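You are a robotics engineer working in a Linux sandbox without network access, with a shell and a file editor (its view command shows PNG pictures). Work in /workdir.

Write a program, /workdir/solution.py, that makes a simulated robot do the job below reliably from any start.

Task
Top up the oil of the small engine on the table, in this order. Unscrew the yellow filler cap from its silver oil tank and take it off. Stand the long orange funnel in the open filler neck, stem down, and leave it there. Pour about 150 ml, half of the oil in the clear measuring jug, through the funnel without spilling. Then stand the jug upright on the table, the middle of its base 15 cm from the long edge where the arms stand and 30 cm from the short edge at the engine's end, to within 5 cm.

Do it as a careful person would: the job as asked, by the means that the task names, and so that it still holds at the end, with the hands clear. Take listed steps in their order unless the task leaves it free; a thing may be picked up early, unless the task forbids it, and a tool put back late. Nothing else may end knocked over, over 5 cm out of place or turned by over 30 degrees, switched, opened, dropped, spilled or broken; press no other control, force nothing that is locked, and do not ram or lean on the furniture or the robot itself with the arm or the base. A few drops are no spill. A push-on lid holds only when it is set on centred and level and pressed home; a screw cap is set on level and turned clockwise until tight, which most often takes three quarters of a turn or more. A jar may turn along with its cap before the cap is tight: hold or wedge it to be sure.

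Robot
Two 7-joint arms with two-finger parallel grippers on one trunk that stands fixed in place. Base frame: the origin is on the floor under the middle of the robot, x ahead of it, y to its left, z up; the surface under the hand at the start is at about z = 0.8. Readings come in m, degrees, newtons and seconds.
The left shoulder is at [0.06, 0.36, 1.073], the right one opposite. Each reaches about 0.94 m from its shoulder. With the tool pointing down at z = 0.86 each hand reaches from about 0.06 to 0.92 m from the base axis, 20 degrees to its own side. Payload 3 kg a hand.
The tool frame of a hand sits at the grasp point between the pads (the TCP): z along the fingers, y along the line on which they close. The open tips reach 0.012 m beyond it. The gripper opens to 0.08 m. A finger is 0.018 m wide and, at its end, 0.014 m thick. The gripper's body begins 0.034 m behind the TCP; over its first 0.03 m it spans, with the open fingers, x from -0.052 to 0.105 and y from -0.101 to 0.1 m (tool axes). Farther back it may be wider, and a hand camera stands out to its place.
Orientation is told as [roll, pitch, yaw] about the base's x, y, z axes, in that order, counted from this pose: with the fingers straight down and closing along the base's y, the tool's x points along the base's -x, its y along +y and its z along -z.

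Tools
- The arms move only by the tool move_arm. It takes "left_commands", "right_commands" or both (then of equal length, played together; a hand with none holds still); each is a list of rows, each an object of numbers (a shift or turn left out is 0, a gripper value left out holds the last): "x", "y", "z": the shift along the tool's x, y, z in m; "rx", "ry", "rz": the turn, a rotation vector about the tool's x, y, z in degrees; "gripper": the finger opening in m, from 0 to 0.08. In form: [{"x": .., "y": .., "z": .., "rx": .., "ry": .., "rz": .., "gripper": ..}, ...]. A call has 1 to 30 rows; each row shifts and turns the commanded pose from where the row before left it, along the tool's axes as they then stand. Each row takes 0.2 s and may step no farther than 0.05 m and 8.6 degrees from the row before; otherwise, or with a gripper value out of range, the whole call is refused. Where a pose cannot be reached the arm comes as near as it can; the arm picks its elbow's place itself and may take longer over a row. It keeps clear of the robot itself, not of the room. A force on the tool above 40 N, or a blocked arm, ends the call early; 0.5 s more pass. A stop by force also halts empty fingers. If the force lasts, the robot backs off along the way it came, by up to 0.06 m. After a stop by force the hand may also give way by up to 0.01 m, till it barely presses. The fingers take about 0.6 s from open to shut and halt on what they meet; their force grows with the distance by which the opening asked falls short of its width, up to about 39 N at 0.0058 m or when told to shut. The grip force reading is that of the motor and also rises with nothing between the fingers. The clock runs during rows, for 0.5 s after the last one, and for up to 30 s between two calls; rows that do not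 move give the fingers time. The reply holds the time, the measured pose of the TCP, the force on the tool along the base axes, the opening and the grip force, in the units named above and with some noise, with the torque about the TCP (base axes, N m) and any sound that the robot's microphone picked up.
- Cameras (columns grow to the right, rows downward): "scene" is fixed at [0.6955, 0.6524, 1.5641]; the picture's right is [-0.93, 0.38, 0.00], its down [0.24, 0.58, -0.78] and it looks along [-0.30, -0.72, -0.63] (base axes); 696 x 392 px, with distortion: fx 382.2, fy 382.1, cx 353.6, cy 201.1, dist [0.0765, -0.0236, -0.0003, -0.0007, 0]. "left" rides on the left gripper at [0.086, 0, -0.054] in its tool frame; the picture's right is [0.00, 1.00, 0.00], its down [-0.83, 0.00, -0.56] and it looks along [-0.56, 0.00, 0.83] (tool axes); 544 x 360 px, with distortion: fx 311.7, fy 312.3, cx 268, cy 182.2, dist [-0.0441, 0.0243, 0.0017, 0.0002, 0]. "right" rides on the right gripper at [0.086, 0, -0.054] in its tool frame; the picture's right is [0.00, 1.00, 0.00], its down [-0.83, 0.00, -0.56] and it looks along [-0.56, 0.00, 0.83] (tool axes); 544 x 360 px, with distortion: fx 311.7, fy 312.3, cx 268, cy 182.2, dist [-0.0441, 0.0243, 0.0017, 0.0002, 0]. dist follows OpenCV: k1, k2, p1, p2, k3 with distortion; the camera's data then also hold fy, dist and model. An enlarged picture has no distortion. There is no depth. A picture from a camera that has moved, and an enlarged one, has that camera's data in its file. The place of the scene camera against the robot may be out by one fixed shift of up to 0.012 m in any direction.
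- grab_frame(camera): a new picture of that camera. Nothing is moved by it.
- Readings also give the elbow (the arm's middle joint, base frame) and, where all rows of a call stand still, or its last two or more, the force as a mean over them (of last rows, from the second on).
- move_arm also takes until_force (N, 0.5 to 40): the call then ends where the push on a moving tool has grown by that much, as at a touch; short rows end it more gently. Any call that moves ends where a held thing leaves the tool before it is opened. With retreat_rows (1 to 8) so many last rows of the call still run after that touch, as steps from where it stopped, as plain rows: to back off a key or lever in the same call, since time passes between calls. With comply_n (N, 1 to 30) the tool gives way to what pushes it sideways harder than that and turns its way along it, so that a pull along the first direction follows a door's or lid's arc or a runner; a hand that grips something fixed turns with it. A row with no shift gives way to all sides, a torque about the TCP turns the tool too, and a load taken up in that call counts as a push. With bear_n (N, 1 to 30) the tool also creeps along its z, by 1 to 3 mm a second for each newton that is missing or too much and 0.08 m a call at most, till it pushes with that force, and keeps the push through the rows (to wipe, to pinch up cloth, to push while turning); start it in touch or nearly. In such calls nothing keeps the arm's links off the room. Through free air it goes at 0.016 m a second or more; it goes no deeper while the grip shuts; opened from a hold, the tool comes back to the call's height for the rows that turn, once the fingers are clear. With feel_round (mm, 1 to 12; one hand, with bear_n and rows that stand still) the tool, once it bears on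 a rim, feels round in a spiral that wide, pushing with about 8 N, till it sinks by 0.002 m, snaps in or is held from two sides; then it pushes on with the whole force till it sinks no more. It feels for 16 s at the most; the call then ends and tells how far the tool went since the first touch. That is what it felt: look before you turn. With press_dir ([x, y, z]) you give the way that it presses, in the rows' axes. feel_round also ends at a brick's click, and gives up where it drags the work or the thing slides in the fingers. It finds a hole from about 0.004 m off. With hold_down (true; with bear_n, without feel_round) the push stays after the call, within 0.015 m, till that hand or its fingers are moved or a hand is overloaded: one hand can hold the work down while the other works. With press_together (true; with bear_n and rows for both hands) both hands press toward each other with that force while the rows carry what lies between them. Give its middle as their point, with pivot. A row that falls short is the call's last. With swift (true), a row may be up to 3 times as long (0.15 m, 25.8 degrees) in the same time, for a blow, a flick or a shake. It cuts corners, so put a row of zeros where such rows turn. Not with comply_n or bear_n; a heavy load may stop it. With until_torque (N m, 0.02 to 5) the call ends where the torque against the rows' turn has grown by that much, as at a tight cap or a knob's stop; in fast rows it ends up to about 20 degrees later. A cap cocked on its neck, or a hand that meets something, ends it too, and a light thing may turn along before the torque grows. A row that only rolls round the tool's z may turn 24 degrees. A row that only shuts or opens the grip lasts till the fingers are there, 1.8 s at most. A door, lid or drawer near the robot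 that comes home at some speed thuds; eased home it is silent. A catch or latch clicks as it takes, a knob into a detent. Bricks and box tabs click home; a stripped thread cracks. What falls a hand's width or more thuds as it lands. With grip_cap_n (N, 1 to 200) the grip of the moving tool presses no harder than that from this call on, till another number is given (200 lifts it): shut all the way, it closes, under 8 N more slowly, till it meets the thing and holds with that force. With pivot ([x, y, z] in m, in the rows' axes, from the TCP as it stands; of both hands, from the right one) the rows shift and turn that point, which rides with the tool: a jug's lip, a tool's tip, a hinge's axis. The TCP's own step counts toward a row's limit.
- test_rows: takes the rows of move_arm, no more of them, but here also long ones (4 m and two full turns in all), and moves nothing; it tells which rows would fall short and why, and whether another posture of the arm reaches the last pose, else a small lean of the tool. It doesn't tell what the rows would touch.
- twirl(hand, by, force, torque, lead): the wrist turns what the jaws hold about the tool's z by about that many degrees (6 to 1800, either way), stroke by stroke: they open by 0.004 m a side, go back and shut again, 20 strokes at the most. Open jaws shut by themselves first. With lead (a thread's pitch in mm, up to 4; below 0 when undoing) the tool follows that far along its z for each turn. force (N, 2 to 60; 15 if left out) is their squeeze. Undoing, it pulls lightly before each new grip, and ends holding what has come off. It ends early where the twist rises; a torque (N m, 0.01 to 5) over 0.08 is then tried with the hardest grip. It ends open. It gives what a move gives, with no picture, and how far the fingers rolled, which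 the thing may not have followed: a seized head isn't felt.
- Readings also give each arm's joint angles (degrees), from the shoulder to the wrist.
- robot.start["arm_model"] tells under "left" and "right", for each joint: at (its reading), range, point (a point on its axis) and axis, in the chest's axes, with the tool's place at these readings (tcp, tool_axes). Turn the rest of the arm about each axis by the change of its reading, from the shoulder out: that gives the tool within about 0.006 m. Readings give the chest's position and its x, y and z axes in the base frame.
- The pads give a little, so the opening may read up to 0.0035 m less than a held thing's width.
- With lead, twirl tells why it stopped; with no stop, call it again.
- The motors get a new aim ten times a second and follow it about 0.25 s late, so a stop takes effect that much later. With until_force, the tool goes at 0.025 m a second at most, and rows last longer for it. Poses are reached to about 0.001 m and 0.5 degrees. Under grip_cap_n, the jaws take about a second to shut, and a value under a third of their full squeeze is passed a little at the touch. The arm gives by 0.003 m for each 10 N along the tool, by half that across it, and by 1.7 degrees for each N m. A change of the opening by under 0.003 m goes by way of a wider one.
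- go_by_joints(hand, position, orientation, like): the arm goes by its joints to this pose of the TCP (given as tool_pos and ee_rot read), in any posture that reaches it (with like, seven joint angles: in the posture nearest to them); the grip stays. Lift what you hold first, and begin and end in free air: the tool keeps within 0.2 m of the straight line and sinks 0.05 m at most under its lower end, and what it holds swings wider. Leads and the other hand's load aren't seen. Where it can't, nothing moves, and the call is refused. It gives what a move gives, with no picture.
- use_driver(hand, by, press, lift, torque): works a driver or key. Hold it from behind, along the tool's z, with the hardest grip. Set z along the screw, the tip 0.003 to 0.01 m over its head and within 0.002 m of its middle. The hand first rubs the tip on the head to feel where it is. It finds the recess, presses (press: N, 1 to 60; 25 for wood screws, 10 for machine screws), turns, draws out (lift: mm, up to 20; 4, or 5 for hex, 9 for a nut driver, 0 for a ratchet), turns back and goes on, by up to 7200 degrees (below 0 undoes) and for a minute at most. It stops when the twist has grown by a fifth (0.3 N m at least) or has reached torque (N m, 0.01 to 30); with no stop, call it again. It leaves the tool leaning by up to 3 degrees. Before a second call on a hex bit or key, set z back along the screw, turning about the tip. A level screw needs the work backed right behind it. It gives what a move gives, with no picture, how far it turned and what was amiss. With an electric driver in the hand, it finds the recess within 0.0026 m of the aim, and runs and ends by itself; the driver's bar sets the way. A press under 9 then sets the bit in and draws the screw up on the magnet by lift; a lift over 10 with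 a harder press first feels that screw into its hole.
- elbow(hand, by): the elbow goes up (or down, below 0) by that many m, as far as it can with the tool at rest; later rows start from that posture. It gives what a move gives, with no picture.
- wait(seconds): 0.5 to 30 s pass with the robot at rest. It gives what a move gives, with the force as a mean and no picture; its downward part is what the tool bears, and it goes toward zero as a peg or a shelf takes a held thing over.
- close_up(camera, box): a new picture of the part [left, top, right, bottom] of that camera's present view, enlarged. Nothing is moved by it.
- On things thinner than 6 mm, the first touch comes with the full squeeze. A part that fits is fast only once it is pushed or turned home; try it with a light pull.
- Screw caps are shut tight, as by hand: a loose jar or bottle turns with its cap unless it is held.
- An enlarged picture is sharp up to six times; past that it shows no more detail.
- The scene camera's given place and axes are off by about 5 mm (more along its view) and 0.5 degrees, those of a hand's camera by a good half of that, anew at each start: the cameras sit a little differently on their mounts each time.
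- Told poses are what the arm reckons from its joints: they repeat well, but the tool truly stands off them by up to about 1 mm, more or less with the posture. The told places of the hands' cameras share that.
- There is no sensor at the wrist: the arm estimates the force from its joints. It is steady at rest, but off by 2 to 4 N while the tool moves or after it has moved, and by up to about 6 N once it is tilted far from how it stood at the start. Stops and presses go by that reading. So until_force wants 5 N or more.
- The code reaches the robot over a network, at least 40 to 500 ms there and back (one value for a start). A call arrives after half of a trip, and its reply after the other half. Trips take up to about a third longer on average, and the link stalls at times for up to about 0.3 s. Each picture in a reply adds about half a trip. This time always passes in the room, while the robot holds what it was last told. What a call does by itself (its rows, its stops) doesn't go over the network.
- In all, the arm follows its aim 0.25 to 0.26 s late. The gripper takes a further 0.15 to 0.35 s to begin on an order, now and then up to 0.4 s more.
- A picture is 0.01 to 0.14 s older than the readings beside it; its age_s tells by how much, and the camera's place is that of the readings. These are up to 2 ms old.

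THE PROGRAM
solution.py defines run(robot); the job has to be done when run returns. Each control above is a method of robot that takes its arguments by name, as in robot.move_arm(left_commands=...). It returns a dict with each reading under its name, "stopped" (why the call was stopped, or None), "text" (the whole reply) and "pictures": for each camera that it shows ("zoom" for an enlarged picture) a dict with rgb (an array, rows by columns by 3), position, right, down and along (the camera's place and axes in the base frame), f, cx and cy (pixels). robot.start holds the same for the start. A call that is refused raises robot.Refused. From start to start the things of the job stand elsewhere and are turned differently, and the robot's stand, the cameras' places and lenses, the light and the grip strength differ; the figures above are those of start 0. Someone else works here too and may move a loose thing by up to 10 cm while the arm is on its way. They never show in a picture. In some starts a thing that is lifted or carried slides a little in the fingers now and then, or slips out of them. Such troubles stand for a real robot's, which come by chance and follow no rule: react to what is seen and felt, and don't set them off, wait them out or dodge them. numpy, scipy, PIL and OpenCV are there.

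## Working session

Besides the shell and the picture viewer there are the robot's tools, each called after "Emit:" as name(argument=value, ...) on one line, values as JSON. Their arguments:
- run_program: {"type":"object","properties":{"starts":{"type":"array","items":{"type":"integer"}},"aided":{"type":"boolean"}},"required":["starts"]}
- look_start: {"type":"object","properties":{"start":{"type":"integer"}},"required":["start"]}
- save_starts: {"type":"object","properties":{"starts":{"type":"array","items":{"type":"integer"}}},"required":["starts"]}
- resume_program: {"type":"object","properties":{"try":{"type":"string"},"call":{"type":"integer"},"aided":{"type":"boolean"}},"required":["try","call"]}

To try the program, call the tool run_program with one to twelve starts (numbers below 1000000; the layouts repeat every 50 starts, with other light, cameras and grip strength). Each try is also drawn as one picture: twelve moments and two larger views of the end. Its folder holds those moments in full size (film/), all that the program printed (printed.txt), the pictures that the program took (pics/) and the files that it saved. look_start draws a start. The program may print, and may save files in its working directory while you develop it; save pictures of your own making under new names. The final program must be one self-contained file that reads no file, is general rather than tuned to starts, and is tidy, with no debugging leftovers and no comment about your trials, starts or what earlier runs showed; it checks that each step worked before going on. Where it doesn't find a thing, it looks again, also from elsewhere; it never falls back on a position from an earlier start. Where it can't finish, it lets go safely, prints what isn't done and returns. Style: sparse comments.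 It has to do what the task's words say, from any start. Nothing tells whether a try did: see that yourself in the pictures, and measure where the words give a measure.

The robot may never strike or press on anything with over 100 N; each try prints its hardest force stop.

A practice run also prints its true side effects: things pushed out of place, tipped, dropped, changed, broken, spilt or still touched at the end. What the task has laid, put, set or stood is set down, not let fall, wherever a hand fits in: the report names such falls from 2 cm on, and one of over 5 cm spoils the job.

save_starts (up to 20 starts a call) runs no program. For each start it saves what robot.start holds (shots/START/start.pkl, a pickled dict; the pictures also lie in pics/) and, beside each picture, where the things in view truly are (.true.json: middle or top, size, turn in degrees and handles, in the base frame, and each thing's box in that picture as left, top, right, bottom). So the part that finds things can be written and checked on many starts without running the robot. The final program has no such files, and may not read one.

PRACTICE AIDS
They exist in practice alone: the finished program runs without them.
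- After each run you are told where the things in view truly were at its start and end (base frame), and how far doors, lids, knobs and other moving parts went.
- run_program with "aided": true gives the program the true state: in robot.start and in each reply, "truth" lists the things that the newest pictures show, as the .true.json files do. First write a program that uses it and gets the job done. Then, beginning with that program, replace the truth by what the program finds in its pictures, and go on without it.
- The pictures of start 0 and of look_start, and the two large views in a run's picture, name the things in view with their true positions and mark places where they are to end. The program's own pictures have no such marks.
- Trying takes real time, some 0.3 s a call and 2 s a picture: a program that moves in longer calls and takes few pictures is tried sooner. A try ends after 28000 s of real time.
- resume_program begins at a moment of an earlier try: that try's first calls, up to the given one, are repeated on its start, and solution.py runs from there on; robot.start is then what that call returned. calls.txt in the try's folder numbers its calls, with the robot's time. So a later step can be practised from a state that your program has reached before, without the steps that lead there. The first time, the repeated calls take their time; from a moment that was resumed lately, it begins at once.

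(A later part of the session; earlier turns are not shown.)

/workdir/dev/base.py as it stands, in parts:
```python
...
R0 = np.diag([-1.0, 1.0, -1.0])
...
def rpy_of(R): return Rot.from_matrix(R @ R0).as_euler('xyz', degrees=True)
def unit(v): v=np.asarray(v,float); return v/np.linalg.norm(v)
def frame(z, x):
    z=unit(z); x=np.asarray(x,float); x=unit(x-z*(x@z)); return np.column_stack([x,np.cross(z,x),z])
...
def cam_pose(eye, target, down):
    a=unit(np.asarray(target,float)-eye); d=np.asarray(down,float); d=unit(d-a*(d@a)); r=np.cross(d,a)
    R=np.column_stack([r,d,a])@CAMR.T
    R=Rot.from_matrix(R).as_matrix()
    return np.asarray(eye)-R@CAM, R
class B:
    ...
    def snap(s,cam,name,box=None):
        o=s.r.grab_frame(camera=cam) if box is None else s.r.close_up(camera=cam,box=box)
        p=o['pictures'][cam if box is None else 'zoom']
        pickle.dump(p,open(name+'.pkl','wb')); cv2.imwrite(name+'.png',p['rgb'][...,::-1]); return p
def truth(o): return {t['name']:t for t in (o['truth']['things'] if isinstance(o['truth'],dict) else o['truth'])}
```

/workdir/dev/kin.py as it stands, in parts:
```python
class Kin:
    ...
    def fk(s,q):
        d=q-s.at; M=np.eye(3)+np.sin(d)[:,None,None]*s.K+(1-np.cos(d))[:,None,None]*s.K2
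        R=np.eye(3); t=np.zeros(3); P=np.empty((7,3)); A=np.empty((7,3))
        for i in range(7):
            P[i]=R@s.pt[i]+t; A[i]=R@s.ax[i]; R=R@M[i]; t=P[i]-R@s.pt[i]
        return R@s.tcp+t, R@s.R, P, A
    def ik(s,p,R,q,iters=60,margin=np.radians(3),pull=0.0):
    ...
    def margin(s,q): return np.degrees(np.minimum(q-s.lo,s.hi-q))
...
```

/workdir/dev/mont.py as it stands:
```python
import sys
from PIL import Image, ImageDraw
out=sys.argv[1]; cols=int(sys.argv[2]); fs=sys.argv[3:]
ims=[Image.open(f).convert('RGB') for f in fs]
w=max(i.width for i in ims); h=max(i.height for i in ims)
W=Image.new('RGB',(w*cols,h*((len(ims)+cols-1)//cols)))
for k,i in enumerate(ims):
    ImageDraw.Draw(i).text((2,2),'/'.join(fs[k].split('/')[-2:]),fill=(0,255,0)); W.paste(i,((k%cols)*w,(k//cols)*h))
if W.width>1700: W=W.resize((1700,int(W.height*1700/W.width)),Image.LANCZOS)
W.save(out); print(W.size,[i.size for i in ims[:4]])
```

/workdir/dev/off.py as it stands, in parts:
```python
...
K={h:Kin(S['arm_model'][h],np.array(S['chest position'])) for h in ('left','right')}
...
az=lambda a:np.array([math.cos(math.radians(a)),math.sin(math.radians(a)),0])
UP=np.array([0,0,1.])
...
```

Emit:
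run_program(starts=[6], aided=true)

```text
start 6: the program ran to its end; ended at 69 s after 28 calls; force stops 0; side effects: spilled 96 ml or g; something was spilt; picture: runs/006_start6/film.png
truly, at the start (base frame, m): engine oil sump middle [0.66, -0.32, 0.94], turned -90.0 degrees; long funnel middle [0.584, 0.093, 0.824], turned 118.0 degrees; oil filler neck top [0.7, -0.32, 0.947], turned -90.0 degrees; measuring jug middle [0.426, -0.161, 0.872], turned 32.0 degrees; table front strip top [0.305, 0.2, 0.8], turned -90.0 degrees; air filter latch middle [0.787, -0.528, 1.131], turned to 0.0 degrees (shut 0.0, open 90.0); throttle lever middle [0.798, -0.397, 1.127], turned to -0.0 degrees (shut 0.0, open 40.0); oil filler cap middle [0.7, -0.32, 1.021], turned -90.0 degrees; sooty spark plug middle [0.799, -0.32, 1.15], turned -90.0 degrees
truly, at the end (base frame, m): engine oil sump middle [0.66, -0.32, 0.94], turned -90.0 degrees; long funnel middle [0.584, 0.093, 0.824], turned 118.0 degrees; oil filler neck top [0.7, -0.32, 0.947], turned -90.0 degrees; measuring jug middle [0.428, -0.163, 0.872], turned 36.0 degrees; short tape strip middle [0.537, 0.19, 0.868], turned -93.0 degrees; oil drain valve middle [0.608, -0.366, 0.894], turned to 0.0 degrees (shut 0.0, open 90.0); oil filler cap middle [0.7, -0.32, 1.021], turned -90.0 degrees; long tape strip middle [0.588, 0.198, 0.868], turned -93.0 degrees; kinked tape strip middle [0.612, 0.188, 0.867], turned -93.0 degrees; oil type note middle [0.511, 0.116, 0.8], its own corners [[0.489, 0.164, 0.8], [0.488, 0.068, 0.802], [0.533, 0.067, 0.8], [0.534, 0.163, 0.8]], 100% lying open; taped engine oil bottle middle [0.596, 0.217, 0.835], turned -93.0 degrees; used oil filter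 middle [0.705, -0.425, 0.896], turned -90.0 degrees; oil bottle cap middle [0.707, 0.226, 0.835], turned -93.0 degrees; sooty spark plug middle [0.799, -0.32, 1.15], turned -90.0 degrees; oil drain pan middle [0.515, -0.51, 0.821], turned -90.0 degrees; battery master switch middle [0.649, -0.501, 0.865], turned to 0.0 degrees (shut 0.0, open 90.0)
truly, parts that move: air filter latch turns from 0 (shut) to 90 (open) degrees: 0 at the start, 0 to 0 on the way, 0 at the end; throttle lever turns from 0 (shut) to 40 (open) degrees: -0 at the start, -0 to -0 on the way, -0 at the end; oil drain valve turns from 0 (shut) to 90 (open) degrees: 0 at the start, 0 to 0 on the way, 0 at the end; flywheel turns from 0 (shut) to 360 (open) degrees: 0 at the start, 0 to 0 on the way, 0 at the end; battery master switch turns from 0 (shut) to 90 (open) degrees: 0 at the start, 0 to 0 on the way, 0 at the end; choke lever turns from 0 (shut) to 40 (open) degrees: -0 at the start, -0 to -0 on the way, -0 at the end
goq left [0.4848 0.0832 1.1024] [-0.0002  0.      0.0001] want [  32.  -10.   -9.  129.   37.   61. -100.] got [28.4, -10.2, -5.1, 129.2, 37.4, 61.9, -100.7] None 4.1
goq right [ 0.4705 -0.1669  1.0077] [ 0.0002  0.0003 -0.0003] want [ 26. -11.  -1. 141.  -0.  50. -67.] got [24.9, -11.4, 0.3, 141.6, -0.2, 49.7, -67.0] None 6.3
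grip 0.0304 0.0
right at [ 0.4694 -0.1673  0.928 ] err [-0.0009 -0.0001  0.    ] 0.33 [24.7, -2.6, 0.5, 145.7, -0.1, 36.9, -66.4] [-0.5, 0.1, 0.2]
grip 0.004 46.1
right at [ 0.47   -0.1684  1.0276] err [-0.0003 -0.0012 -0.0004] 0.93 [24.5, -13.6, 0.7, 140.8, -0.4, 52.0, -66.8] [-0.3, -1.0, -5.5]
   JUG {'name': 'measuring jug', 'centre': [0.431, -0.164, 0.969], 'size': [0.173, 0.12, 0.145], 'yaw': 34.0, 'tilt': 5, 'foot_top_z': [0.888, 1.05], 'handles': [[0.497, -0.119, 0.982]]}
[0.0, -0.5, -5.2] [0.01, -0.24, 0.08] 0.0036
   JUG {'name': 'measuring jug', 'centre': [0.431, -0.164, 0.968], 'size': [0.173, 0.12, 0.145], 'yaw': 34.0, 'tilt': 5, 'foot_top_z': [0.887, 1.05], 'handles': [[0.497, -0.119, 0.982]]}
right at [ 0.4703 -0.1665  1.0474] err [-0.      0.0007 -0.0006] 0.44 [-23.8, -39.9, 55.7, 158.1, 134.6, 29.6, -172.4] [1.1, -1.2, -4.6]
   JUG {'name': 'measuring jug', 'centre': [0.487, -0.125, 0.991], 'size': [0.173, 0.12, 0.145], 'yaw': 41.0, 'tilt': 65, 'foot_top_z': [0.879, 1.104], 'handles': [[0.508, -0.106, 1.067]]}
tool tilt 61.78278764186352
[1.0, -1.8, -3.8] [-0.11, 0.1, 0.11] 0.0026
   JUG {'name': 'measuring jug', 'centre': [0.487, -0.125, 0.992], 'size': [0.173, 0.12, 0.145], 'yaw': 41.0, 'tilt': 65, 'foot_top_z': [0.879, 1.105], 'handles': [[0.507, -0.106, 1.067]]}
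right at [ 0.4701 -0.1674  1.0285] err [-0.0002 -0.0002  0.0005] 0.55 [-41.0, -30.0, 62.7, 138.8, 31.1, 59.5, -90.6] [-1.0, -0.4, -3.4]
   JUG {'name': 'measuring jug', 'centre': [0.43, -0.163, 0.969], 'size': [0.173, 0.12, 0.145], 'yaw': 36.0, 'tilt': 4, 'foot_top_z': [0.889, 1.049], 'handles': [[0.494, -0.116, 0.981]]}
right at [ 0.4704 -0.1677  0.9315] err [ 0.0001 -0.0005  0.0025] 1.44 [-57.3, -18.2, 83.7, 143.3, 27.2, 43.6, -86.9] [0.9, -1.6, 5.9]
grip 0.0297 0.0
right at [ 0.4679 -0.1674  1.0244] err [-0.0024 -0.0002 -0.0036] 1.81 [-39.6, -30.3, 62.3, 140.2, 31.2, 57.3, -90.3] [-0.6, -1.6, -1.3]
   JUG {'name': 'measuring jug', 'centre': [0.428, -0.163, 0.872], 'size': [0.173, 0.12, 0.145], 'yaw': 36.0, 'tilt': 0, 'foot_top_z': [0.8, 0.945], 'handles': [[0.493, -0.115, 0.88]]}
```

```bash
cd /workdir/runs/006_start6; python3 ../../dev/mont.py ../../view/a.png 3 a0.png a1.png a2.png a3.png a4.png a5.png a0r.png a1r.png a3r.png
```

```text
(1632, 1080) [(544, 360), (544, 360), (544, 360), (544, 360)]
```

View /workdir/view/a.png

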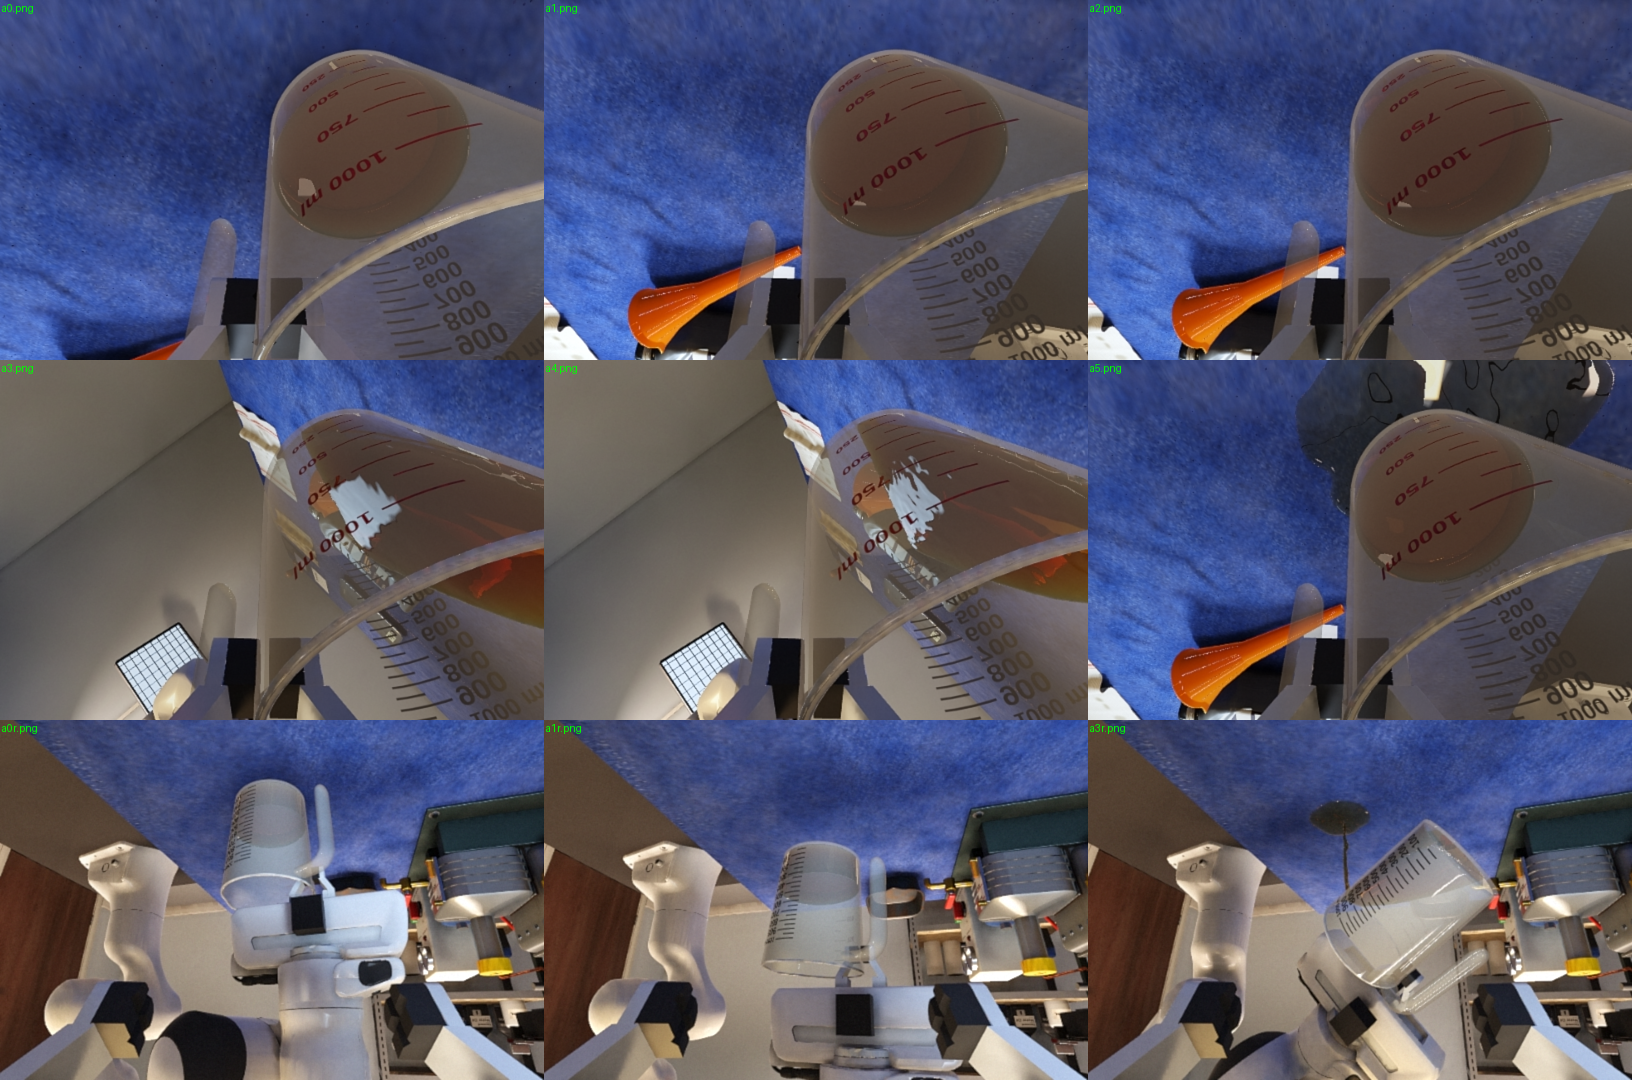

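```bash
cd /workdir; cat > dev/study1.py <<'E'
exec(open('/workdir/dev/off.py').read())
# volume model
zs=np.arange(0.0025,0.145,0.0005); xs=np.arange(-0.06,0.06,0.0005)
r=0.0485+(zs-0.002)/0.143*0.009
w=2*np.sqrt(np.maximum(0,r[:,None]**2-xs[None]**2))
for lev in (0.02,0.0225,0.04,0.042,0.125): print(lev,(w[zs<lev].sum()*0.0005**2*1e6))
for lip in (0.0575,0.070):
  print(lip,[(t,round((w*((zs[:,None]*math.cos(math.radians(t))-xs[None]*math.sin(math.radians(t)))<0.145*math.cos(math.radians(t))-lip*math.sin(math.radians(t)))).sum()*0.0005**2*1e6)) for t in range(56,76)])
def pour_pose(lip,a,th,beta,sg):
    d=az(a); e=az(a+beta); tang=np.cross(UP,e)*np.sign(beta)*sg
    R=frame(-UP,tang); g=0.0575*e-0.017*UP+0.071*d
    T=Rot.from_rotvec(np.cross(UP,-d)*math.radians(th)).as_matrix()
    return lip+T@g,T@R
rng=np.random.default_rng(0)
for cap in ((0.7,-0.32),(0.75,-0.32),(0.7,-0.07),(0.8,-0.17),(0.8,-0.07)):
  for h in ('right',):
    k=K[h]; print(cap,h)
    for beta,sg in ((30,1),(-30,1)):
      s=''
      for a in (-150,-120,-90,-70,-50,50,60,70,90,120,150):
        best=None
        for tr in range(6):
            q=k.at+rng.normal(size=7)*0.8*(tr>0); m=1e9; ok=True
            for th in (45,55,65,72):
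                p,R=pour_pose(np.array([*cap,1.21+max(0,60-th)*0.002]),a,th,beta,sg)
                q=k.ik(p,R,q,pull=0.1)
                if q is None: ok=False;break
                m=min(m,k.margin(q).min(),np.degrees(q[3])-26)
            if ok and (best is None or m>best[0]): best=(m,q)
        if best: print('   ',beta,a,round(best[0]),np.round(np.degrees(best[1])))
E
time python3 dev/study1.py
```

```text
0.02 132.3668044565381
0.0225 151.7664016284032
0.04 291.0105384109571
0.042 307.31033972414406
0.125 1057.4179693387755
0.0575 [(56, 491), (57, 468), (58, 444), (59, 421), (60, 399), (61, 376), (62, 354), (63, 333), (64, 312), (65, 291), (66, 271), (67, 251), (68, 232), (69, 214), (70, 196), (71, 178), (72, 161), (73, 145), (74, 129), (75, 114)]
0.07 [(56, 348), (57, 325), (58, 302), (59, 280), (60, 259), (61, 238), (62, 218), (63, 199), (64, 181), (65, 163), (66, 145), (67, 129), (68, 114), (69, 99), (70, 85), (71, 72), (72, 60), (73, 48), (74, 38), (75, 29)]
(0.7, -0.32) right
    30 -90 3 [ 161.  -45. -108.   62. -116.  129. -206.]
    30 -70 10 [-116.  -80.   66.   84.   31.   62.  108.]
    30 -50 17 [-105.  -67.   75.   97.   27.   36.   99.]
    30 50 62 [  3.  -3.  -2. 106.  77.  48. -32.]
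    30 60 62 [-95.  13. 100. 104.  63.  50. -30.]
    30 70 59 [-52.   3.  47.  99.  72.  72. -36.]
    30 90 53 [-69.  27.  76.  88.  46.  81. -32.]
    30 120 25 [-26.  37.  26.  51.  56. 126. -37.]
    -30 -120 8 [-140.  -68.   82.   34.   -1.  127.   15.]
    -30 -90 49 [ 50.  19. -39.  81. -59.  99.  39.]
    -30 -70 58 [ 86.  21. -85.  97. -53.  67.  32.]
    -30 -50 61 [ 24.  -2. -15. 104. -77.  57.  34.]
    -30 50 50 [ -25.    6.   23.   96.   74.   50. -150.]
    -30 60 45 [   6.    9.  -14.   92.   77.   66. -153.]
    -30 70 41 [   6.   13.  -16.   86.   77.   78. -155.]
    -30 90 31 [ -15.   24.    7.   70.   69.   97. -155.]
(0.75, -0.32) right
    30 -50 3 [ 67.  58. -95.  85.  10.  37. 111.]
    30 50 48 [-37.   8.  41.  96.  71.  44. -28.]
    30 60 46 [-11.   8.   9.  92.  74.  60. -32.]
    30 70 45 [-55.  19.  61.  89.  57.  62. -30.]
    30 90 36 [-56.  41.  75.  75.  32.  78. -24.]
    -30 -90 31 [ 44.  31. -42.  66. -52.  96.  32.]
    -30 -70 42 [ 43.  17. -36.  84. -63.  76.  33.]
    -30 -50 46 [  6.   7.   2.  94. -76.  57.  31.]
    -30 50 31 [ -50.   24.   60.   86.   50.   39. -140.]
    -30 60 24 [ -39.   23.   45.   80.   56.   55. -145.]
    -30 70 13 [  -4.   23.   -4.   71.   74.   77. -150.]
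(0.7, -0.07) right
    30 50 45 [-17.  12.  51.  96.  60.  14. -14.]
    30 60 45 [-41.  23.  80.  98.  43.  18. -11.]
    30 70 45 [-46.  37.  90.  98.  22.  24.  -4.]
    30 90 41 [-42.  33.  79.  88.  38.  53. -21.]
    30 120 23 [-24.  47.  69.  59.  29.  92. -23.]
    -30 -70 24 [ 77.  52. -80.  62. -19.  88.  19.]
    -30 -50 38 [-90. -52.  88.  84. -13.  58.  11.]
    -30 50 34 [  -3.   15.   31.   89.   63.   22. -136.]
    -30 60 29 [  -6.   16.   32.   86.   64.   33. -141.]
    -30 70 23 [   2.   18.   20.   82.   67.   48. -145.]
(0.8, -0.17) right
    30 50 1 [-32.  33.  65.  83.  26.  20.   1.]
(0.8, -0.07) right
real	0m5.364s
user	0m5.116s
sys	0m0.149s
```

```bash
cd /workdir; cat > dev/study2.py <<'E'
exec(open('/workdir/dev/off.py').read())
rng=np.random.default_rng(0)
def sols(k,poses,n=8):
    out=[]
    for tr in range(n):
        q=k.at+rng.normal(size=7)*0.9*(tr>0); m=1e9; qs=[]
        for p,R in poses:
            q=k.ik(p,R,q,pull=0.1)
            if q is None: break
            m=min(m,k.margin(q).min(),np.degrees(q[3])-26); qs.append(q)
        else: out.append((m,qs))
    return sorted(out,key=lambda t:-t[0])
for cap in ((0.7,-0.32),(0.75,-0.32),(0.75,-0.22),(0.7,-0.17),(0.7,-0.07),(0.8,-0.17)):
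  c=np.array([*cap,0]); tip=c+[-0.218,0.351,0.8055]; ax=az(28)*0.989+UP*0.148
  for h in ('right','left'):
    k=K[h]; print(cap,h)
    for roll in (0,20):
        z=Rot.from_rotvec(ax*math.radians(roll)).apply(np.cross(np.cross(ax,-UP),ax)); R=frame(z,-ax); g=tip+0.13*ax
        s=sols(k,[(g-0.08*R[:,2],R),(g,R)]); print('   pick',roll,R[:,2],(round(s[0][0]),np.round(np.degrees(s[0][1][-1]))) if s else None)
    for al in (-55,-40,-20,0,20,40,55):
        R=frame(az(al),-UP); s=sols(k,[(c+[0,0,1.2],R),(c+[0,0,1.08],R)])
        if s: print('   ins',al,round(s[0][0]),np.round(np.degrees(s[0][1][-1])),'elbow z',round(k.fk(s[0][1][-1])[2][3][2],2))
E
time python3 dev/study2.py
```

```text
(0.7, -0.32) right
   pick 0 [ 0.1307  0.0695 -0.989 ] (57, array([47., 42., -8., 98.,  6., 32.,  9.]))
   pick 20 [-0.0378  0.3673 -0.9293] (57, array([ 29.,  42.,  10.,  99.,  24.,  30., -13.]))
   ins -55 13 [-91. -86.  90. 124.  -8.  20.  95.] elbow z 1.09
   ins -40 10 [-92. -88.  87. 132. -19.  -4. 105.] elbow z 1.09
   ins 20 13 [ -73.   18.   75.  129.  151.   42. -177.] elbow z 1.37
   ins 40 45 [ 100.  -46.  -95.  123.  110.   27. -164.] elbow z 1.29
   ins 55 53 [ 104.  -37. -106.  121.   87.   45. -141.] elbow z 1.31
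(0.7, -0.32) left
   pick 0 [ 0.1307  0.0695 -0.989 ] (53, array([ 31.,  29.,  -4., 120., -12.,  27.,  66.]))
   pick 20 [-0.0378  0.3673 -0.9293] (56, array([ 65.,  43., -38., 105.,  10.,  53.,  55.]))
   ins -20 7 [ 73.  90. -90.  46.   2.   7.  88.] elbow z 1.07
(0.75, -0.32) right
   pick 0 [ 0.1307  0.0695 -0.989 ] (50, array([ 27.,  49.,  13.,  86., -17.,  39.,  20.]))
   pick 20 [-0.0378  0.3673 -0.9293] (50, array([22., 49., 16., 88., 13., 35., -8.]))
   ins -55 7 [-100.  -73.   94.  112.  -34.   26.  112.] elbow z 1.16
   ins -40 8 [ 126.  -61.  -98.  121. -153.  100.  111.] elbow z 1.22
   ins 20 12 [   9.   12.   -9.  121.  152.   47. -158.] elbow z 1.36
   ins 40 49 [ -56.   26.   56.  116.  115.   45. -151.] elbow z 1.34
   ins 55 63 [ -48.   27.   43.  111.   96.   58. -137.] elbow z 1.33
(0.75, -0.32) left
   pick 0 [ 0.1307  0.0695 -0.989 ] (59, array([ 57.,  40., -32., 109.,  24.,  33.,  40.]))
   pick 20 [-0.0378  0.3673 -0.9293] (53, array([ 53.,  46., -29.,  94.,   3.,  57.,  57.]))
(0.75, -0.22) right
   pick 0 [ 0.1307  0.0695 -0.989 ] (34, array([41., 62.,  5., 60., -9., 50., 20.]))
   pick 20 [-0.0378  0.3673 -0.9293] (38, array([29., 61., 18., 66.,  4., 43.,  4.]))
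   ins -55 5 [-95. -94.  88. 104.   8.  36.  84.] elbow z 1.05
   ins -40 7 [-93. -78.  91. 114. -32.  15. 112.] elbow z 1.14
   ins -20 9 [-96. -90.  88. 123.  -7. -19.  96.] elbow z 1.07
   ins 40 31 [  -1.   16.    6.  117.  133.   52. -149.] elbow z 1.35
   ins 55 39 [  40.   26.  -44.  114.  125.   77. -132.] elbow z 1.33
(0.75, -0.22) left
   pick 0 [ 0.1307  0.0695 -0.989 ] (53, array([ 18.,  30.,  -2., 118., -12.,  26.,  55.]))
   pick 20 [-0.0378  0.3673 -0.9293] (61, array([ 43.,  38., -25., 106.,  -5.,  49.,  55.]))
   ins -55 15 [ 11.  83.  64.  55. -47. -18. -20.] elbow z 1.08
   ins -20 10 [ 75.  89. -88.  66.   4. -11.  84.] elbow z 1.08
   ins 0 5 [  34.   58.   25.   56. -126.   58.  114.] elbow z 1.18
(0.7, -0.17) right
   pick 0 [ 0.1307  0.0695 -0.989 ] (33, array([50., 62., -1., 59., -2., 51., 22.]))
   pick 20 [-0.0378  0.3673 -0.9293] (40, array([42., 59.,  7., 67., 17., 41.,  3.]))
   ins -55 4 [-85. -94.  88. 109.   7.  41.  85.] elbow z 1.06
   ins -40 14 [-82. -85.  90. 120. -12.  18.  98.] elbow z 1.1
   ins -20 14 [-86. -85. 100. 124.  51. -15.  39.] elbow z 1.09
   ins 40 23 [  -7.   10.   19.  125.  141.   50. -156.] elbow z 1.37
   ins 55 45 [ -18.   14.   26.  122.  119.   58. -145.] elbow z 1.36
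(0.7, -0.17) left
   pick 0 [ 0.1307  0.0695 -0.989 ] (41, array([-19.,  27.,  29., 129., -43.,  26.,  74.]))
   pick 20 [-0.0378  0.3673 -0.9293] (54, array([ 29.,  28., -12., 120., -21.,  43.,  64.]))
   ins -55 13 [  47.   35.  -12.   86.  151.   37. -149.] elbow z 1.28
   ins -20 10 [-91. -86.  95.  92.   7. -23.  78.] elbow z 1.09
   ins 0 6 [-86. -93.  89.  88.  13.   6.  80.] elbow z 1.06
   ins 20 12 [-93. -70. 111.  70. -39.  44. 107.] elbow z 1.15
(0.7, -0.07) right
   pick 0 [ 0.1307  0.0695 -0.989 ] None
   pick 20 [-0.0378  0.3673 -0.9293] None
   ins -55 13 [ 90.  69. -75.  91. -30.  61. 106.] elbow z 1.17
   ins -40 7 [-81. -92.  89. 106.   4.  32.  87.] elbow z 1.07
   ins -20 9 [-80. -90.  90. 119.   7.   1.  84.] elbow z 1.07
   ins 40 12 [ -12.   17.   35.  117.  152.   42. -169.] elbow z 1.36
   ins 55 41 [ -37.   30.   61.  114.  123.   38. -160.] elbow z 1.33
(0.7, -0.07) left
   pick 0 [ 0.1307  0.0695 -0.989 ] (38, array([-36.,  27.,  35., 131., -48.,  25.,  66.]))
   pick 20 [-0.0378  0.3673 -0.9293] (49, array([ 11.,  25.,  -5., 125., -31.,  39.,  61.]))
   ins -55 12 [  76.   37.  -53.  105.  152.   56. -132.] elbow z 1.3
   ins -20 9 [  66.   29.  -35.  100. -153.   34. -186.] elbow z 1.32
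   ins 0 10 [-83. -89.  90. 107.   1.  -9.  88.] elbow z 1.08
   ins 20 7 [-83. -73.  98.  95. -36.  26. 112.] elbow z 1.15
   ins 40 15 [ 89.  72. -72.  76. -29.  59. 104.] elbow z 1.15
   ins 55 3 [-105.  -85.   99.   46.  -10.   85.   93.] elbow z 1.09
(0.8, -0.17) right
   pick 0 [ 0.1307  0.0695 -0.989 ] None
   pick 20 [-0.0378  0.3673 -0.9293] None
   ins -55 4 [-104.  -94.   86.   85.    8.   46.   85.] elbow z 1.05
   ins -40 9 [-100.  -90.   89.   99.    2.   22.   88.] elbow z 1.07
   ins -20 10 [-101.  -89.   88.  108.  -12.   -9.  101.] elbow z 1.08
   ins 40 34 [ -26.   31.   42.  101.  130.   36. -159.] elbow z 1.31
   ins 55 41 [  22.   29.  -20.  101.  123.   65. -133.] elbow z 1.31
(0.8, -0.17) left
   pick 0 [ 0.1307  0.0695 -0.989 ] (61, array([  3.,  35.,   8., 110., -20.,  30.,  54.]))
   pick 20 [-0.0378  0.3673 -0.9293] (59, array([ 18.,  40.,  -3.,  97., -23.,  53.,  60.]))
   ins -55 22 [  33.   54.    3.   55.  130.   27. -136.] elbow z 1.19
   ins -40 7 [ 21.  74.  39.  50. -13. -26. -26.] elbow z 1.1
   ins -20 12 [ 65.  87. -78.  57.  29. -14.  52.] elbow z 1.07
   ins 0 13 [-109.  -86.   94.   58.  -10.   14.   95.] elbow z 1.09
real	0m5.564s
user	0m5.521s
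sys	0m0.050s
```

```bash
cd /workdir; cat > dev/m1.py <<'E'
az=lambda a:np.array([math.cos(math.radians(a)),math.sin(math.radians(a)),0])
UP=np.array([0,0,1.])
def turn(axis,deg): return Rot.from_rotvec(unit(axis)*math.radians(deg)).as_matrix()
class Arm:
    def __init__(s,b,h):
        s.b=b; s.h=h; s.r=b.r; s.cmd=b.pose(h)
    def pose(s): return s.b.pose(s.h)
    def get(s,k): return s.b.last[s.h+'_'+k]
    def rows(s,way,step,ang,start=None):
        p,R=start or s.cmd; out=[]
        for p1,R1 in way:
            out+=s.b.rows(p,R,np.asarray(p1,float),R1,step,ang); p,R=np.asarray(p1,float),R1
        return out
    def path(s,way,step=0.035,ang=7,tag='',**kw):
        rows=s.rows(way,step,ang)
        for i in range(0,len(rows),30):
            s.b.last=s.r.move_arm(**{s.h+'_commands':rows[i:i+30]},**kw)
            if s.b.last['stopped']: break
        p,R=np.asarray(way[-1][0],float),way[-1][1]; q,Q=s.pose(); ea=np.degrees(Rot.from_matrix(Q.T@R).magnitude())
        s.cmd=(q,Q) if s.b.last['stopped'] or np.linalg.norm(q-p)>0.008 or ea>4 else (p,R)
        print(f"{s.b.last['time']:.1f}",tag,s.h,q,np.round((q-p)*1000,1),round(ea,1),s.get('joint angles'),s.get('force'),s.get('torque'),s.get('opening'),s.b.last['stopped'] or '')
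        return not s.b.last['stopped']
    def to(s,p,R=None,**kw): return s.path([(p,s.cmd[1] if R is None else R)],**kw)
    def grip(s,w,**kw):
        s.b.last=s.r.move_arm(**{s.h+'_commands':[{'gripper':w}]},**kw); print(f"{s.b.last['time']:.1f}",'grip',s.get('opening'),s.get('grip_force'),np.round((s.pose()[0]-s.cmd[0])*1000,1),s.get('force'),s.b.last['stopped'] or '')
    def goq(s,p,R,like=None):
        if like is None: ok=goq(s.b,s.h,p,R)
        else:
            s.b.last=s.r.go_by_joints(hand=s.h,position=[float(v) for v in p],orientation=[float(v) for v in rpy_of(R)],like=like); ok=True; print('goq',s.get('joint angles'),s.b.last['time'])
        if ok: s.cmd=(np.asarray(p,float),R)
    def look(s,eye,tgt,down=UP): s.goq(*cam_pose(np.array(eye,float),tgt,down))
E
cat > dev/e5.py <<'E'
def run(robot):
    b=B(robot); Rr=Arm(b,'right'); Lf=Arm(b,'left'); T=truth(robot.start)
    cap=np.array(T['oil filler cap']['centre']); c=cap*[1,1,0]
    Lf.look(cap+0.33*az(140)+[0,0,0.14],cap)
    base=turn([0,1,0],-15)@R0
    Rz=lambda a:turn(UP,a)@base
    g=cap+[0.002,0.002,0.003]
    Rr.to(g-0.14*base[:,2],base); Rr.grip(0.06); Rr.path([(g-0.06*base[:,2],Rz(-30)),(g,Rz(-30))],step=0.015)
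    b.snap('left','c0'); b.snap('right','c0r')
    for i in range(14):
        Rr.grip(0.0); m=Rr.pose()[0]; y=Rr.cmd[1][:,1]; g=g+y*((m-g)@y)
        Rr.path([(g,Rz(a)) for a in (-30,-10,10,30)],tag='turn')
        if i==0: b.snap('left','c1')
        Rr.to(g+[0,0,0.004],tag='pull')
        rise=Rr.pose()[0][2]-g[2]
        if i in (0,3): b.snap('left','c2_%d'%i,[200,130,340,230])
        if rise>0.003 and Rr.get('force')[2]>-5: break
        Rr.to(g); Rr.grip(0.056); Rr.path([(g,Rz(a)) for a in (10,-10,-30)])
    print('strokes',i+1)
    Rr.to(g+[0,0,0.04],step=0.01,until_force=12); b.snap('left','c3',[200,130,340,230]); b.snap('right','c3r')
    Rr.to(g+[-0.05,0,0.1],base)
    spot=c+[-0.17,0.13,0.812]
    Rr.path([(spot+[0,0,0.3],R0),(spot+[0,0,0.03],R0)])
    Rr.to(spot-[0,0,0.01],step=0.003,until_force=6); Rr.grip(0.06); Rr.to(spot+[0,0,0.3])
    print(truth(robot.grab_frame(camera='right')).get('oil filler cap'))
E
cat dev/base.py dev/kin.py dev/m1.py dev/e5.py > solution.py
```

```text
(no output)
```

Emit:
run_program(starts=[0], aided=true)

```text
start 0: the program ran to its end; ended at 75 s after 51 calls; force stops 2, the hardest at 46 N; side effects: sump/cap tipped; picture: runs/007_start0/film.png
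truly, at the start (base frame, m): engine oil sump middle [0.66, -0.17, 0.94], turned -90.0 degrees; long funnel middle [0.584, 0.243, 0.824], turned 118.0 degrees; oil filler neck top [0.7, -0.17, 0.947], turned -90.0 degrees; measuring jug middle [0.332, 0.111, 0.872], turned 122.0 degrees; table front strip top [0.305, 0.35, 0.8], turned -90.0 degrees; air filter latch middle [0.788, -0.378, 1.131], turned to 0.0 degrees (shut 0.0, open 90.0); oil filler cap middle [0.7, -0.17, 1.021], turned -90.0 degrees; throttle lever middle [0.798, -0.247, 1.127], turned to -0.0 degrees (shut 0.0, open 40.0); sooty spark plug middle [0.799, -0.17, 1.15], turned -90.0 degrees; air filter lid middle [0.831, -0.338, 1.118], turned to -0.0 degrees (shut 0.0, open 105.0); choke lever middle [0.798, -0.265, 1.047], turned to -0.0 degrees (shut 0.0, open 40.0); release button middle [0.653, -0.405, 0.928], slid to -0.0 (shut 0.0, open 0.004); oil drain valve middle [0.608, -0.216, 0.894], turned to 0.0 degrees (shut 0.0, open 90.0); used oil filter middle [0.705, -0.275, 0.896], turned -90.0 degrees; battery master switch middle [0.649, -0.351, 0.865], turned to 0.0 degrees (shut 0.0, open 90.0)
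truly, at the end (base frame, m): engine oil sump middle [0.66, -0.17, 0.94], turned -90.0 degrees; long funnel middle [0.584, 0.243, 0.824], turned 118.0 degrees; oil filler neck top [0.7, -0.17, 0.947], turned -90.0 degrees; measuring jug middle [0.332, 0.111, 0.872], turned 122.0 degrees; table front strip top [0.305, 0.35, 0.8], turned -90.0 degrees; oil drain valve middle [0.608, -0.216, 0.894], turned to 0.0 degrees (shut 0.0, open 90.0); sooty spark plug middle [0.799, -0.17, 1.15], turned -90.0 degrees; throttle lever middle [0.798, -0.247, 1.127], turned to -0.0 degrees (shut 0.0, open 40.0); oil filler cap middle [0.62, -0.097, 0.812], turned -83.0 degrees; flywheel middle [0.832, -0.087, 0.933], turned to 0.0 degrees (shut 0.0, open 360.0); used oil filter middle [0.705, -0.275, 0.896], turned -90.0 degrees; battery master switch middle [0.649, -0.351, 0.865], turned to 0.0 degrees (shut 0.0, open 90.0); air filter lid middle [0.831, -0.338, 1.118], turned to -0.0 degrees (shut 0.0, open 105.0); air filter latch middle [0.788, -0.378, 1.131], turned to 0.0 degrees (shut 0.0, open 90.0); release button middle [0.653, -0.405, 0.928], slid to -0.0 (shut 0.0, open 0.004); oil drain pan middle [0.515, -0.36, 0.821], turned -90.0 degrees
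truly, parts that move: air filter latch turns from 0 (shut) to 90 (open) degrees: 0 at the start, 0 to 0 on the way, 0 at the end; throttle lever turns from 0 (shut) to 40 (open) degrees: -0 at the start, -0 to -0 on the way, -0 at the end; air filter lid turns from 0 (shut) to 105 (open) degrees: -0 at the start, -0 to -0 on the way, -0 at the end; choke lever turns from 0 (shut) to 40 (open) degrees: -0 at the start, -0 to -0 on the way, -0 at the end; release button slides from 0 (shut) to 4 (open) mm: -0 at the start, -0 to -0 on the way, -0 at the end; oil drain valve turns from 0 (shut) to 90 (open) degrees: 0 at the start, 0 to 0 on the way, 0 at the end; battery master switch turns from 0 (shut) to 90 (open) degrees: 0 at the start, 0 to 0 on the way, 0 at the end; flywheel turns from 0 (shut) to 360 (open) degrees: 0 at the start, 0 to 0 on the way, 0 at the end
3  1.0243] [0.  0.3 0.3] 0.3 [-2.5, 17.5, 19.9, 108.0, -3.2, 41.0, -12.3] [1.0, 1.2, 0.3] [0.02, -0.01, -0.11] 0.0377 
52.6 pull right [ 0.7011 -0.1693  1.0244] [ 0.   0.3 -3.6] 0.3 [-2.5, 17.4, 19.8, 108.0, -3.2, 41.1, -12.3] [1.8, 0.6, -9.3] [-0.02, -0.12, 0.01] 0.0377 
53.4  right [ 0.7011 -0.1693  1.0244] [0.  0.3 0.4] 0.2 [-2.5, 17.4, 19.8, 108.1, -3.2, 41.0, -12.3] [-1.1, 0.0, -0.4] [-0.12, -0.08, 0.02] 0.0377 
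54.6 grip 0.0557 0.0 [ 0.2  0.3 -0.1] [2.0, -2.0, 0.8] 
57.0  right [ 0.7013 -0.1697  1.0239] [ 0.2 -0.1 -0.1] 0.3 [13.1, 18.7, 6.2, 103.4, -17.6, 49.5, 59.4] [0.4, 0.5, 2.1] [0.0, -0.05, 0.0] 0.0557 
58.7 grip 0.0383 39.4 [ 0.  -0.1 -0.2] [0.1, -0.4, 2.0] 
61.3 turn right [ 0.7013 -0.1694  1.0247] [0.3 0.3 0.7] 0.4 [-1.7, 17.2, 18.9, 108.4, -2.6, 40.3, -12.6] [2.0, 0.4, 0.9] [0.01, 0.07, 0.0] 0.0383 
62.1 pull right [ 0.7011 -0.1691  1.0282] [0.1 0.6 0.2] 0.4 [-1.7, 16.9, 18.9, 108.2, -2.6, 40.8, -12.5] [0.2, -2.2, -2.2] [0.26, -0.07, 0.02] 0.0383 
strokes 6
64.2  right [ 0.7006 -0.1693  1.0642] [-0.4  0.4  0.2] 0.3 [-2.0, 14.6, 19.2, 105.8, -1.5, 45.4, -12.9] [0.3, -0.1, -1.2] [-0.05, -0.13, -0.03] 0.0383 
66.1  right [ 0.6513 -0.1697  1.1233] [ 0.3 -0.  -0.7] 0.3 [2.4, 3.4, 16.8, 110.9, -7.5, 51.7, 23.1] [0.2, 0.3, 2.1] [0.0, -0.13, -0.01] 0.0383 
69.8  right [ 0.5662 -0.0824  1.1131] [ 36.2 -42.4 271.1] 5.5 [-50.4, 30.9, 91.9, 108.2, -32.3, 73.3, 56.0] [0.7, 1.8, -1.1] [-0.23, -0.08, 0.06] 0.0383 stopped in row 6 (left hand): the force on the tool passed its limit at 46 N (the readings are from after the stop) (hand on the other arm); the commanded pose is now the measured one
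72.2  right [ 0.5675 -0.0829  1.1078] [ 37.5 -42.9 305.8] 0.5 [-42.1, 67.2, 106.4, 104.9, -64.1, 96.8, 73.6] [2.6, -1.8, 2.4] [0.21, 0.07, -0.04] 0.0383 stopped in row 4 (right hand): the force on the tool changed by as much as was asked (hand on the other arm); the commanded pose now lies on the row's line, as far along as the tool got
73.4 grip 0.0603 0.1 [-0.1  0.   0. ] [2.7, -2.1, 0.4] 
74.9  right [ 0.5547 -0.0694  1.1067] [ 24.7 -29.4  -5.3] 4.6 [-45.5, 54.1, 100.7, 107.2, -51.8, 85.5, 74.3] [1.0, -0.4, -1.0] [0.17, -0.03, 0.17] 0.0603 stopped in row 2 (left hand): the force on the tool passed its limit at 46 N (the readings are from after the stop) (hand on the other arm); the commanded pose is now the measured one
{'name': 'oil filler cap', 'centre': [0.62, -0.097, 0.812], 'size': [0.039, 0.039, 0.018], 'yaw': -83.0, 'tilt': 171, 'foot_top_z': [0.8, 0.824]}
```

```bash
cd /workdir/runs/007*; cat printed.txt | cut -c1-220; python3 ../../dev/mont.py ../../view/a.png 3 c0.png c0r.png c1.png c2_0.png c3.png c3r.png
```

```text
goq left [ 0.5251 -0.0229  1.1621] [ 0.0001  0.0002 -0.0001] want [ 33.  -8.   7. 126.   2.  29.  -2.] got [30.1, -7.9, 9.1, 125.9, 3.7, 29.3, -3.3] None 2.6
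4.8  right [ 0.6651 -0.1675  1.1594] [-0.7  0.5  0.2] 0.4 [7.3, 5.1, 12.0, 103.3, -7.2, 58.1, 22.4] [-0.1, -0.4, 2.0] [0.03, 0.03, -0.04] 0.08 
6.0 grip 0.06 0.0 [ 0.1  0.1 -0.5] [0.4, -0.9, 1.0] 
8.6  right [ 0.7024 -0.1679  1.0239] [ 0.4  0.1 -0.1] 0.2 [11.4, 19.0, 8.2, 103.1, -18.5, 49.6, 59.8] [0.6, -0.2, 0.0] [-0.08, -0.08, 0.02] 0.06 
10.6 grip 0.0383 39.6 [-0.7 -1.9 -0.2] [-6.5, -4.9, 1.4] 
13.2 turn right [ 0.7017 -0.169   1.0247] [0.7 0.7 0.7] 0.7 [-3.1, 17.4, 20.6, 108.3, -4.6, 40.5, -11.2] [0.2, 2.9, 1.0] [-0.75, -0.23, -0.03] 0.0383 
14.2 pull right [ 0.7017 -0.169   1.0247] [ 0.7  0.7 -3.3] 0.7 [-3.1, 17.4, 20.6, 108.4, -4.6, 40.4, -11.1] [2.6, 5.0, -4.2] [-0.65, -0.4, -0.04] 0.0383 
15.1  right [ 0.7017 -0.169   1.0247] [0.7 0.7 0.7] 0.7 [-3.1, 17.4, 20.6, 108.4, -4.5, 40.3, -11.2] [2.6, 4.9, 1.0] [-0.5, -0.37, 0.0] 0.0383 
16.4 grip 0.0563 0.0 [0.5 0.3 0.3] [-0.7, 0.7, 1.6] 
18.8  right [ 0.7011 -0.1699  1.024 ] [ 0.1 -0.2  0. ] 0.4 [12.2, 18.4, 7.1, 104.0, -18.0, 48.7, 59.7] [1.9, 0.6, -0.6] [-0.04, 0.07, 0.01] 0.0563 
20.5 grip 0.038 38.7 [-0.   0.2  0. ] [1.5, 0.5, 0.2] 
23.1 turn right [ 0.7009 -0.1692  1.0248] [-0.2  0.4  0.8] 0.2 [-2.6, 17.3, 19.9, 108.3, -3.0, 40.7, -12.2] [0.1, -1.4, 1.3] [0.12, -0.02, 0.21] 0.038 
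23.9 pull right [ 0.7009 -0.1693  1.0248] [-0.2  0.3 -3.2] 0.2 [-2.5, 17.3, 19.8, 108.3, -3.1, 40.7, -12.1] [0.6, -1.0, -6.3] [0.04, -0.05, 0.12] 0.038 
24.7  right [ 0.7009 -0.1693  1.0248] [-0.2  0.3  0.8] 0.2 [-2.5, 17.3, 19.8, 108.3, -3.1, 40.6, -12.1] [-1.1, -1.7, 0.3] [0.05, -0.01, 0.14] 0.038 
25.9 grip 0.056 0.1 [-0.1  0.3  0.5] [-0.4, -1.0, -0.1] 
28.3  right [ 0.7006 -0.1697  1.0244] [-0.5 -0.1  0.4] 0.2 [13.1, 18.4, 6.2, 103.9, -17.6, 49.0, 59.5] [1.4, -1.0, 1.0] [0.2, 0.16, -0.04] 0.056 
30.0 grip 0.0383 39.4 [-0.5  0.1  0. ] [-1.1, -0.5, 1.7] 
32.6 turn right [ 0.7009 -0.1695  1.0246] [-0.1  0.2  0.6] 0.3 [-1.5, 17.2, 18.8, 108.4, -2.9, 40.6, -12.3] [0.1, -0.6, 3.6] [0.12, -0.05, -0.08] 0.0383 
33.4 pull right [ 0.7009 -0.1695  1.0247] [-0.1  0.2 -3.3] 0.2 [-1.5, 17.1, 18.8, 108.3, -3.0, 40.7, -12.3] [0.9, -0.7, -4.7] [0.1, -0.03, -0.04] 0.0383 
34.2  right [ 0.7009 -0.1695  1.0247] [-0.1  0.2  0.7] 0.2 [-1.5, 17.2, 18.7, 108.4, -3.0, 40.6, -12.3] [-0.3, -0.5, 2.1] [-0.01, 0.08, 0.01] 0.0383 
35.2 grip 0.0563 0.0 [-0.3  0.4 -0.3] [-0.3, -0.9, 2.0] 
37.7  right [ 0.7011 -0.1698  1.024 ] [ 0.1 -0.1  0. ] 0.1 [13.9, 18.6, 5.3, 103.5, -17.2, 49.4, 59.0] [-2.1, -1.7, -1.3] [0.17, -0.34, 0.01] 0.0563 
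39.5 grip 0.0383 38.7 [ 0.4 -0.2  0.2] [-2.4, -1.3, 0.2] 
42.1 turn right [ 0.7014 -0.169   1.0248] [0.4 0.7 0.8] 0.6 [-3.1, 17.5, 20.6, 108.2, -4.6, 40.7, -11.1] [-0.7, 2.1, 3.9] [-0.65, -0.3, -0.07] 0.0383 
42.9 pull right [ 0.7014 -0.1691  1.0248] [ 0.4  0.6 -3.2] 0.7 [-3.1, 17.4, 20.6, 108.2, -4.6, 40.7, -11.2] [0.6, 2.3, -4.4] [-0.62, -0.25, 0.02] 0.0383 
43.8  right [ 0.7014 -0.1691  1.0248] [0.4 0.6 0.8] 0.7 [-3.1, 17.4, 20.6, 108.2, -4.7, 40.6, -11.1] [0.0, 1.8, 1.3] [-0.7, -0.01, -0.02] 0.0383 
45.0 grip 0.0563 0.1 [ 0.5  0.6 -0.1] [0.8, 1.6, 1.3] 
47.4  right [ 0.7011 -0.1701  1.024 ] [ 0.1 -0.4  0. ] 0.4 [12.1, 18.5, 7.2, 103.7, -17.8, 49.2, 59.7] [0.4, 1.3, 2.3] [-0.01, -0.01, -0.18] 0.0563 
49.2 grip 0.0377 39.4 [ 0.1  0.1 -0.3] [1.2, 0.9, 3.7] 
51.8 turn right [ 0.7011 -0.1693  1.0243] [0.  0.3 0.3] 0.3 [-2.5, 17.5, 19.9, 108.0, -3.2, 41.0, -12.3] [1.0, 1.2, 0.3] [0.02, -0.01, -0.11] 0.0377 
52.6 pull right [ 0.7011 -0.1693  1.0244] [ 0.   0.3 -3.6] 0.3 [-2.5, 17.4, 19.8, 108.0, -3.2, 41.1, -12.3] [1.8, 0.6, -9.3] [-0.02, -0.12, 0.01] 0.0377 
53.4  right [ 0.7011 -0.1693  1.0244] [0.  0.3 0.4] 0.2 [-2.5, 17.4, 19.8, 108.1, -3.2, 41.0, -12.3] [-1.1, 0.0, -0.4] [-0.12, -0.08, 0.02] 0.0377 
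54.6 grip 0.0557 0.0 [ 0.2  0.3 -0.1] [2.0, -2.0, 0.8] 
57.0  right [ 0.7013 -0.1697  1.0239] [ 0.2 -0.1 -0.1] 0.3 [13.1, 18.7, 6.2, 103.4, -17.6, 49.5, 59.4] [0.4, 0.5, 2.1] [0.0, -0.05, 0.0] 0.0557 
58.7 grip 0.0383 39.4 [ 0.  -0.1 -0.2] [0.1, -0.4, 2.0] 
61.3 turn right [ 0.7013 -0.1694  1.0247] [0.3 0.3 0.7] 0.4 [-1.7, 17.2, 18.9, 108.4, -2.6, 40.3, -12.6] [2.0, 0.4, 0.9] [0.01, 0.07, 0.0] 0.0383 
62.1 pull right [ 0.7011 -0.1691  1.0282] [0.1 0.6 0.2] 0.4 [-1.7, 16.9, 18.9, 108.2, -2.6, 40.8, -12.5] [0.2, -2.2, -2.2] [0.26, -0.07, 0.02] 0.0383 
strokes 6
64.2  right [ 0.7006 -0.1693  1.0642] [-0.4  0.4  0.2] 0.3 [-2.0, 14.6, 19.2, 105.8, -1.5, 45.4, -12.9] [0.3, -0.1, -1.2] [-0.05, -0.13, -0.03] 0.0383 
66.1  right [ 0.6513 -0.1697  1.1233] [ 0.3 -0.  -0.7] 0.3 [2.4, 3.4, 16.8, 110.9, -7.5, 51.7, 23.1] [0.2, 0.3, 2.1] [0.0, -0.13, -0.01] 0.0383 
69.8  right [ 0.5662 -0.0824  1.1131] [ 36.2 -42.4 271.1] 5.5 [-50.4, 30.9, 91.9, 108.2, -32.3, 73.3, 56.0] [0.7, 1.8, -1.1] [-0.23, -0.08, 0.06] 0.0383 stopped in row 6 (left hand): the force on the tool passed its limi
72.2  right [ 0.5675 -0.0829  1.1078] [ 37.5 -42.9 305.8] 0.5 [-42.1, 67.2, 106.4, 104.9, -64.1, 96.8, 73.6] [2.6, -1.8, 2.4] [0.21, 0.07, -0.04] 0.0383 stopped in row 4 (right hand): the force on the tool changed by as 
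73.4 grip 0.0603 0.1 [-0.1  0.   0. ] [2.7, -2.1, 0.4] 
74.9  right [ 0.5547 -0.0694  1.1067] [ 24.7 -29.4  -5.3] 4.6 [-45.5, 54.1, 100.7, 107.2, -51.8, 85.5, 74.3] [1.0, -0.4, -1.0] [0.17, -0.03, 0.17] 0.0603 stopped in row 2 (left hand): the force on the tool passed its lim
{'name': 'oil filler cap', 'centre': [0.62, -0.097, 0.812], 'size': [0.039, 0.039, 0.018], 'yaw': -83.0, 'tilt': 171, 'foot_top_z': [0.8, 0.824]}
(1632, 720) [(544, 360), (544, 360), (544, 360), (544, 358)]
```

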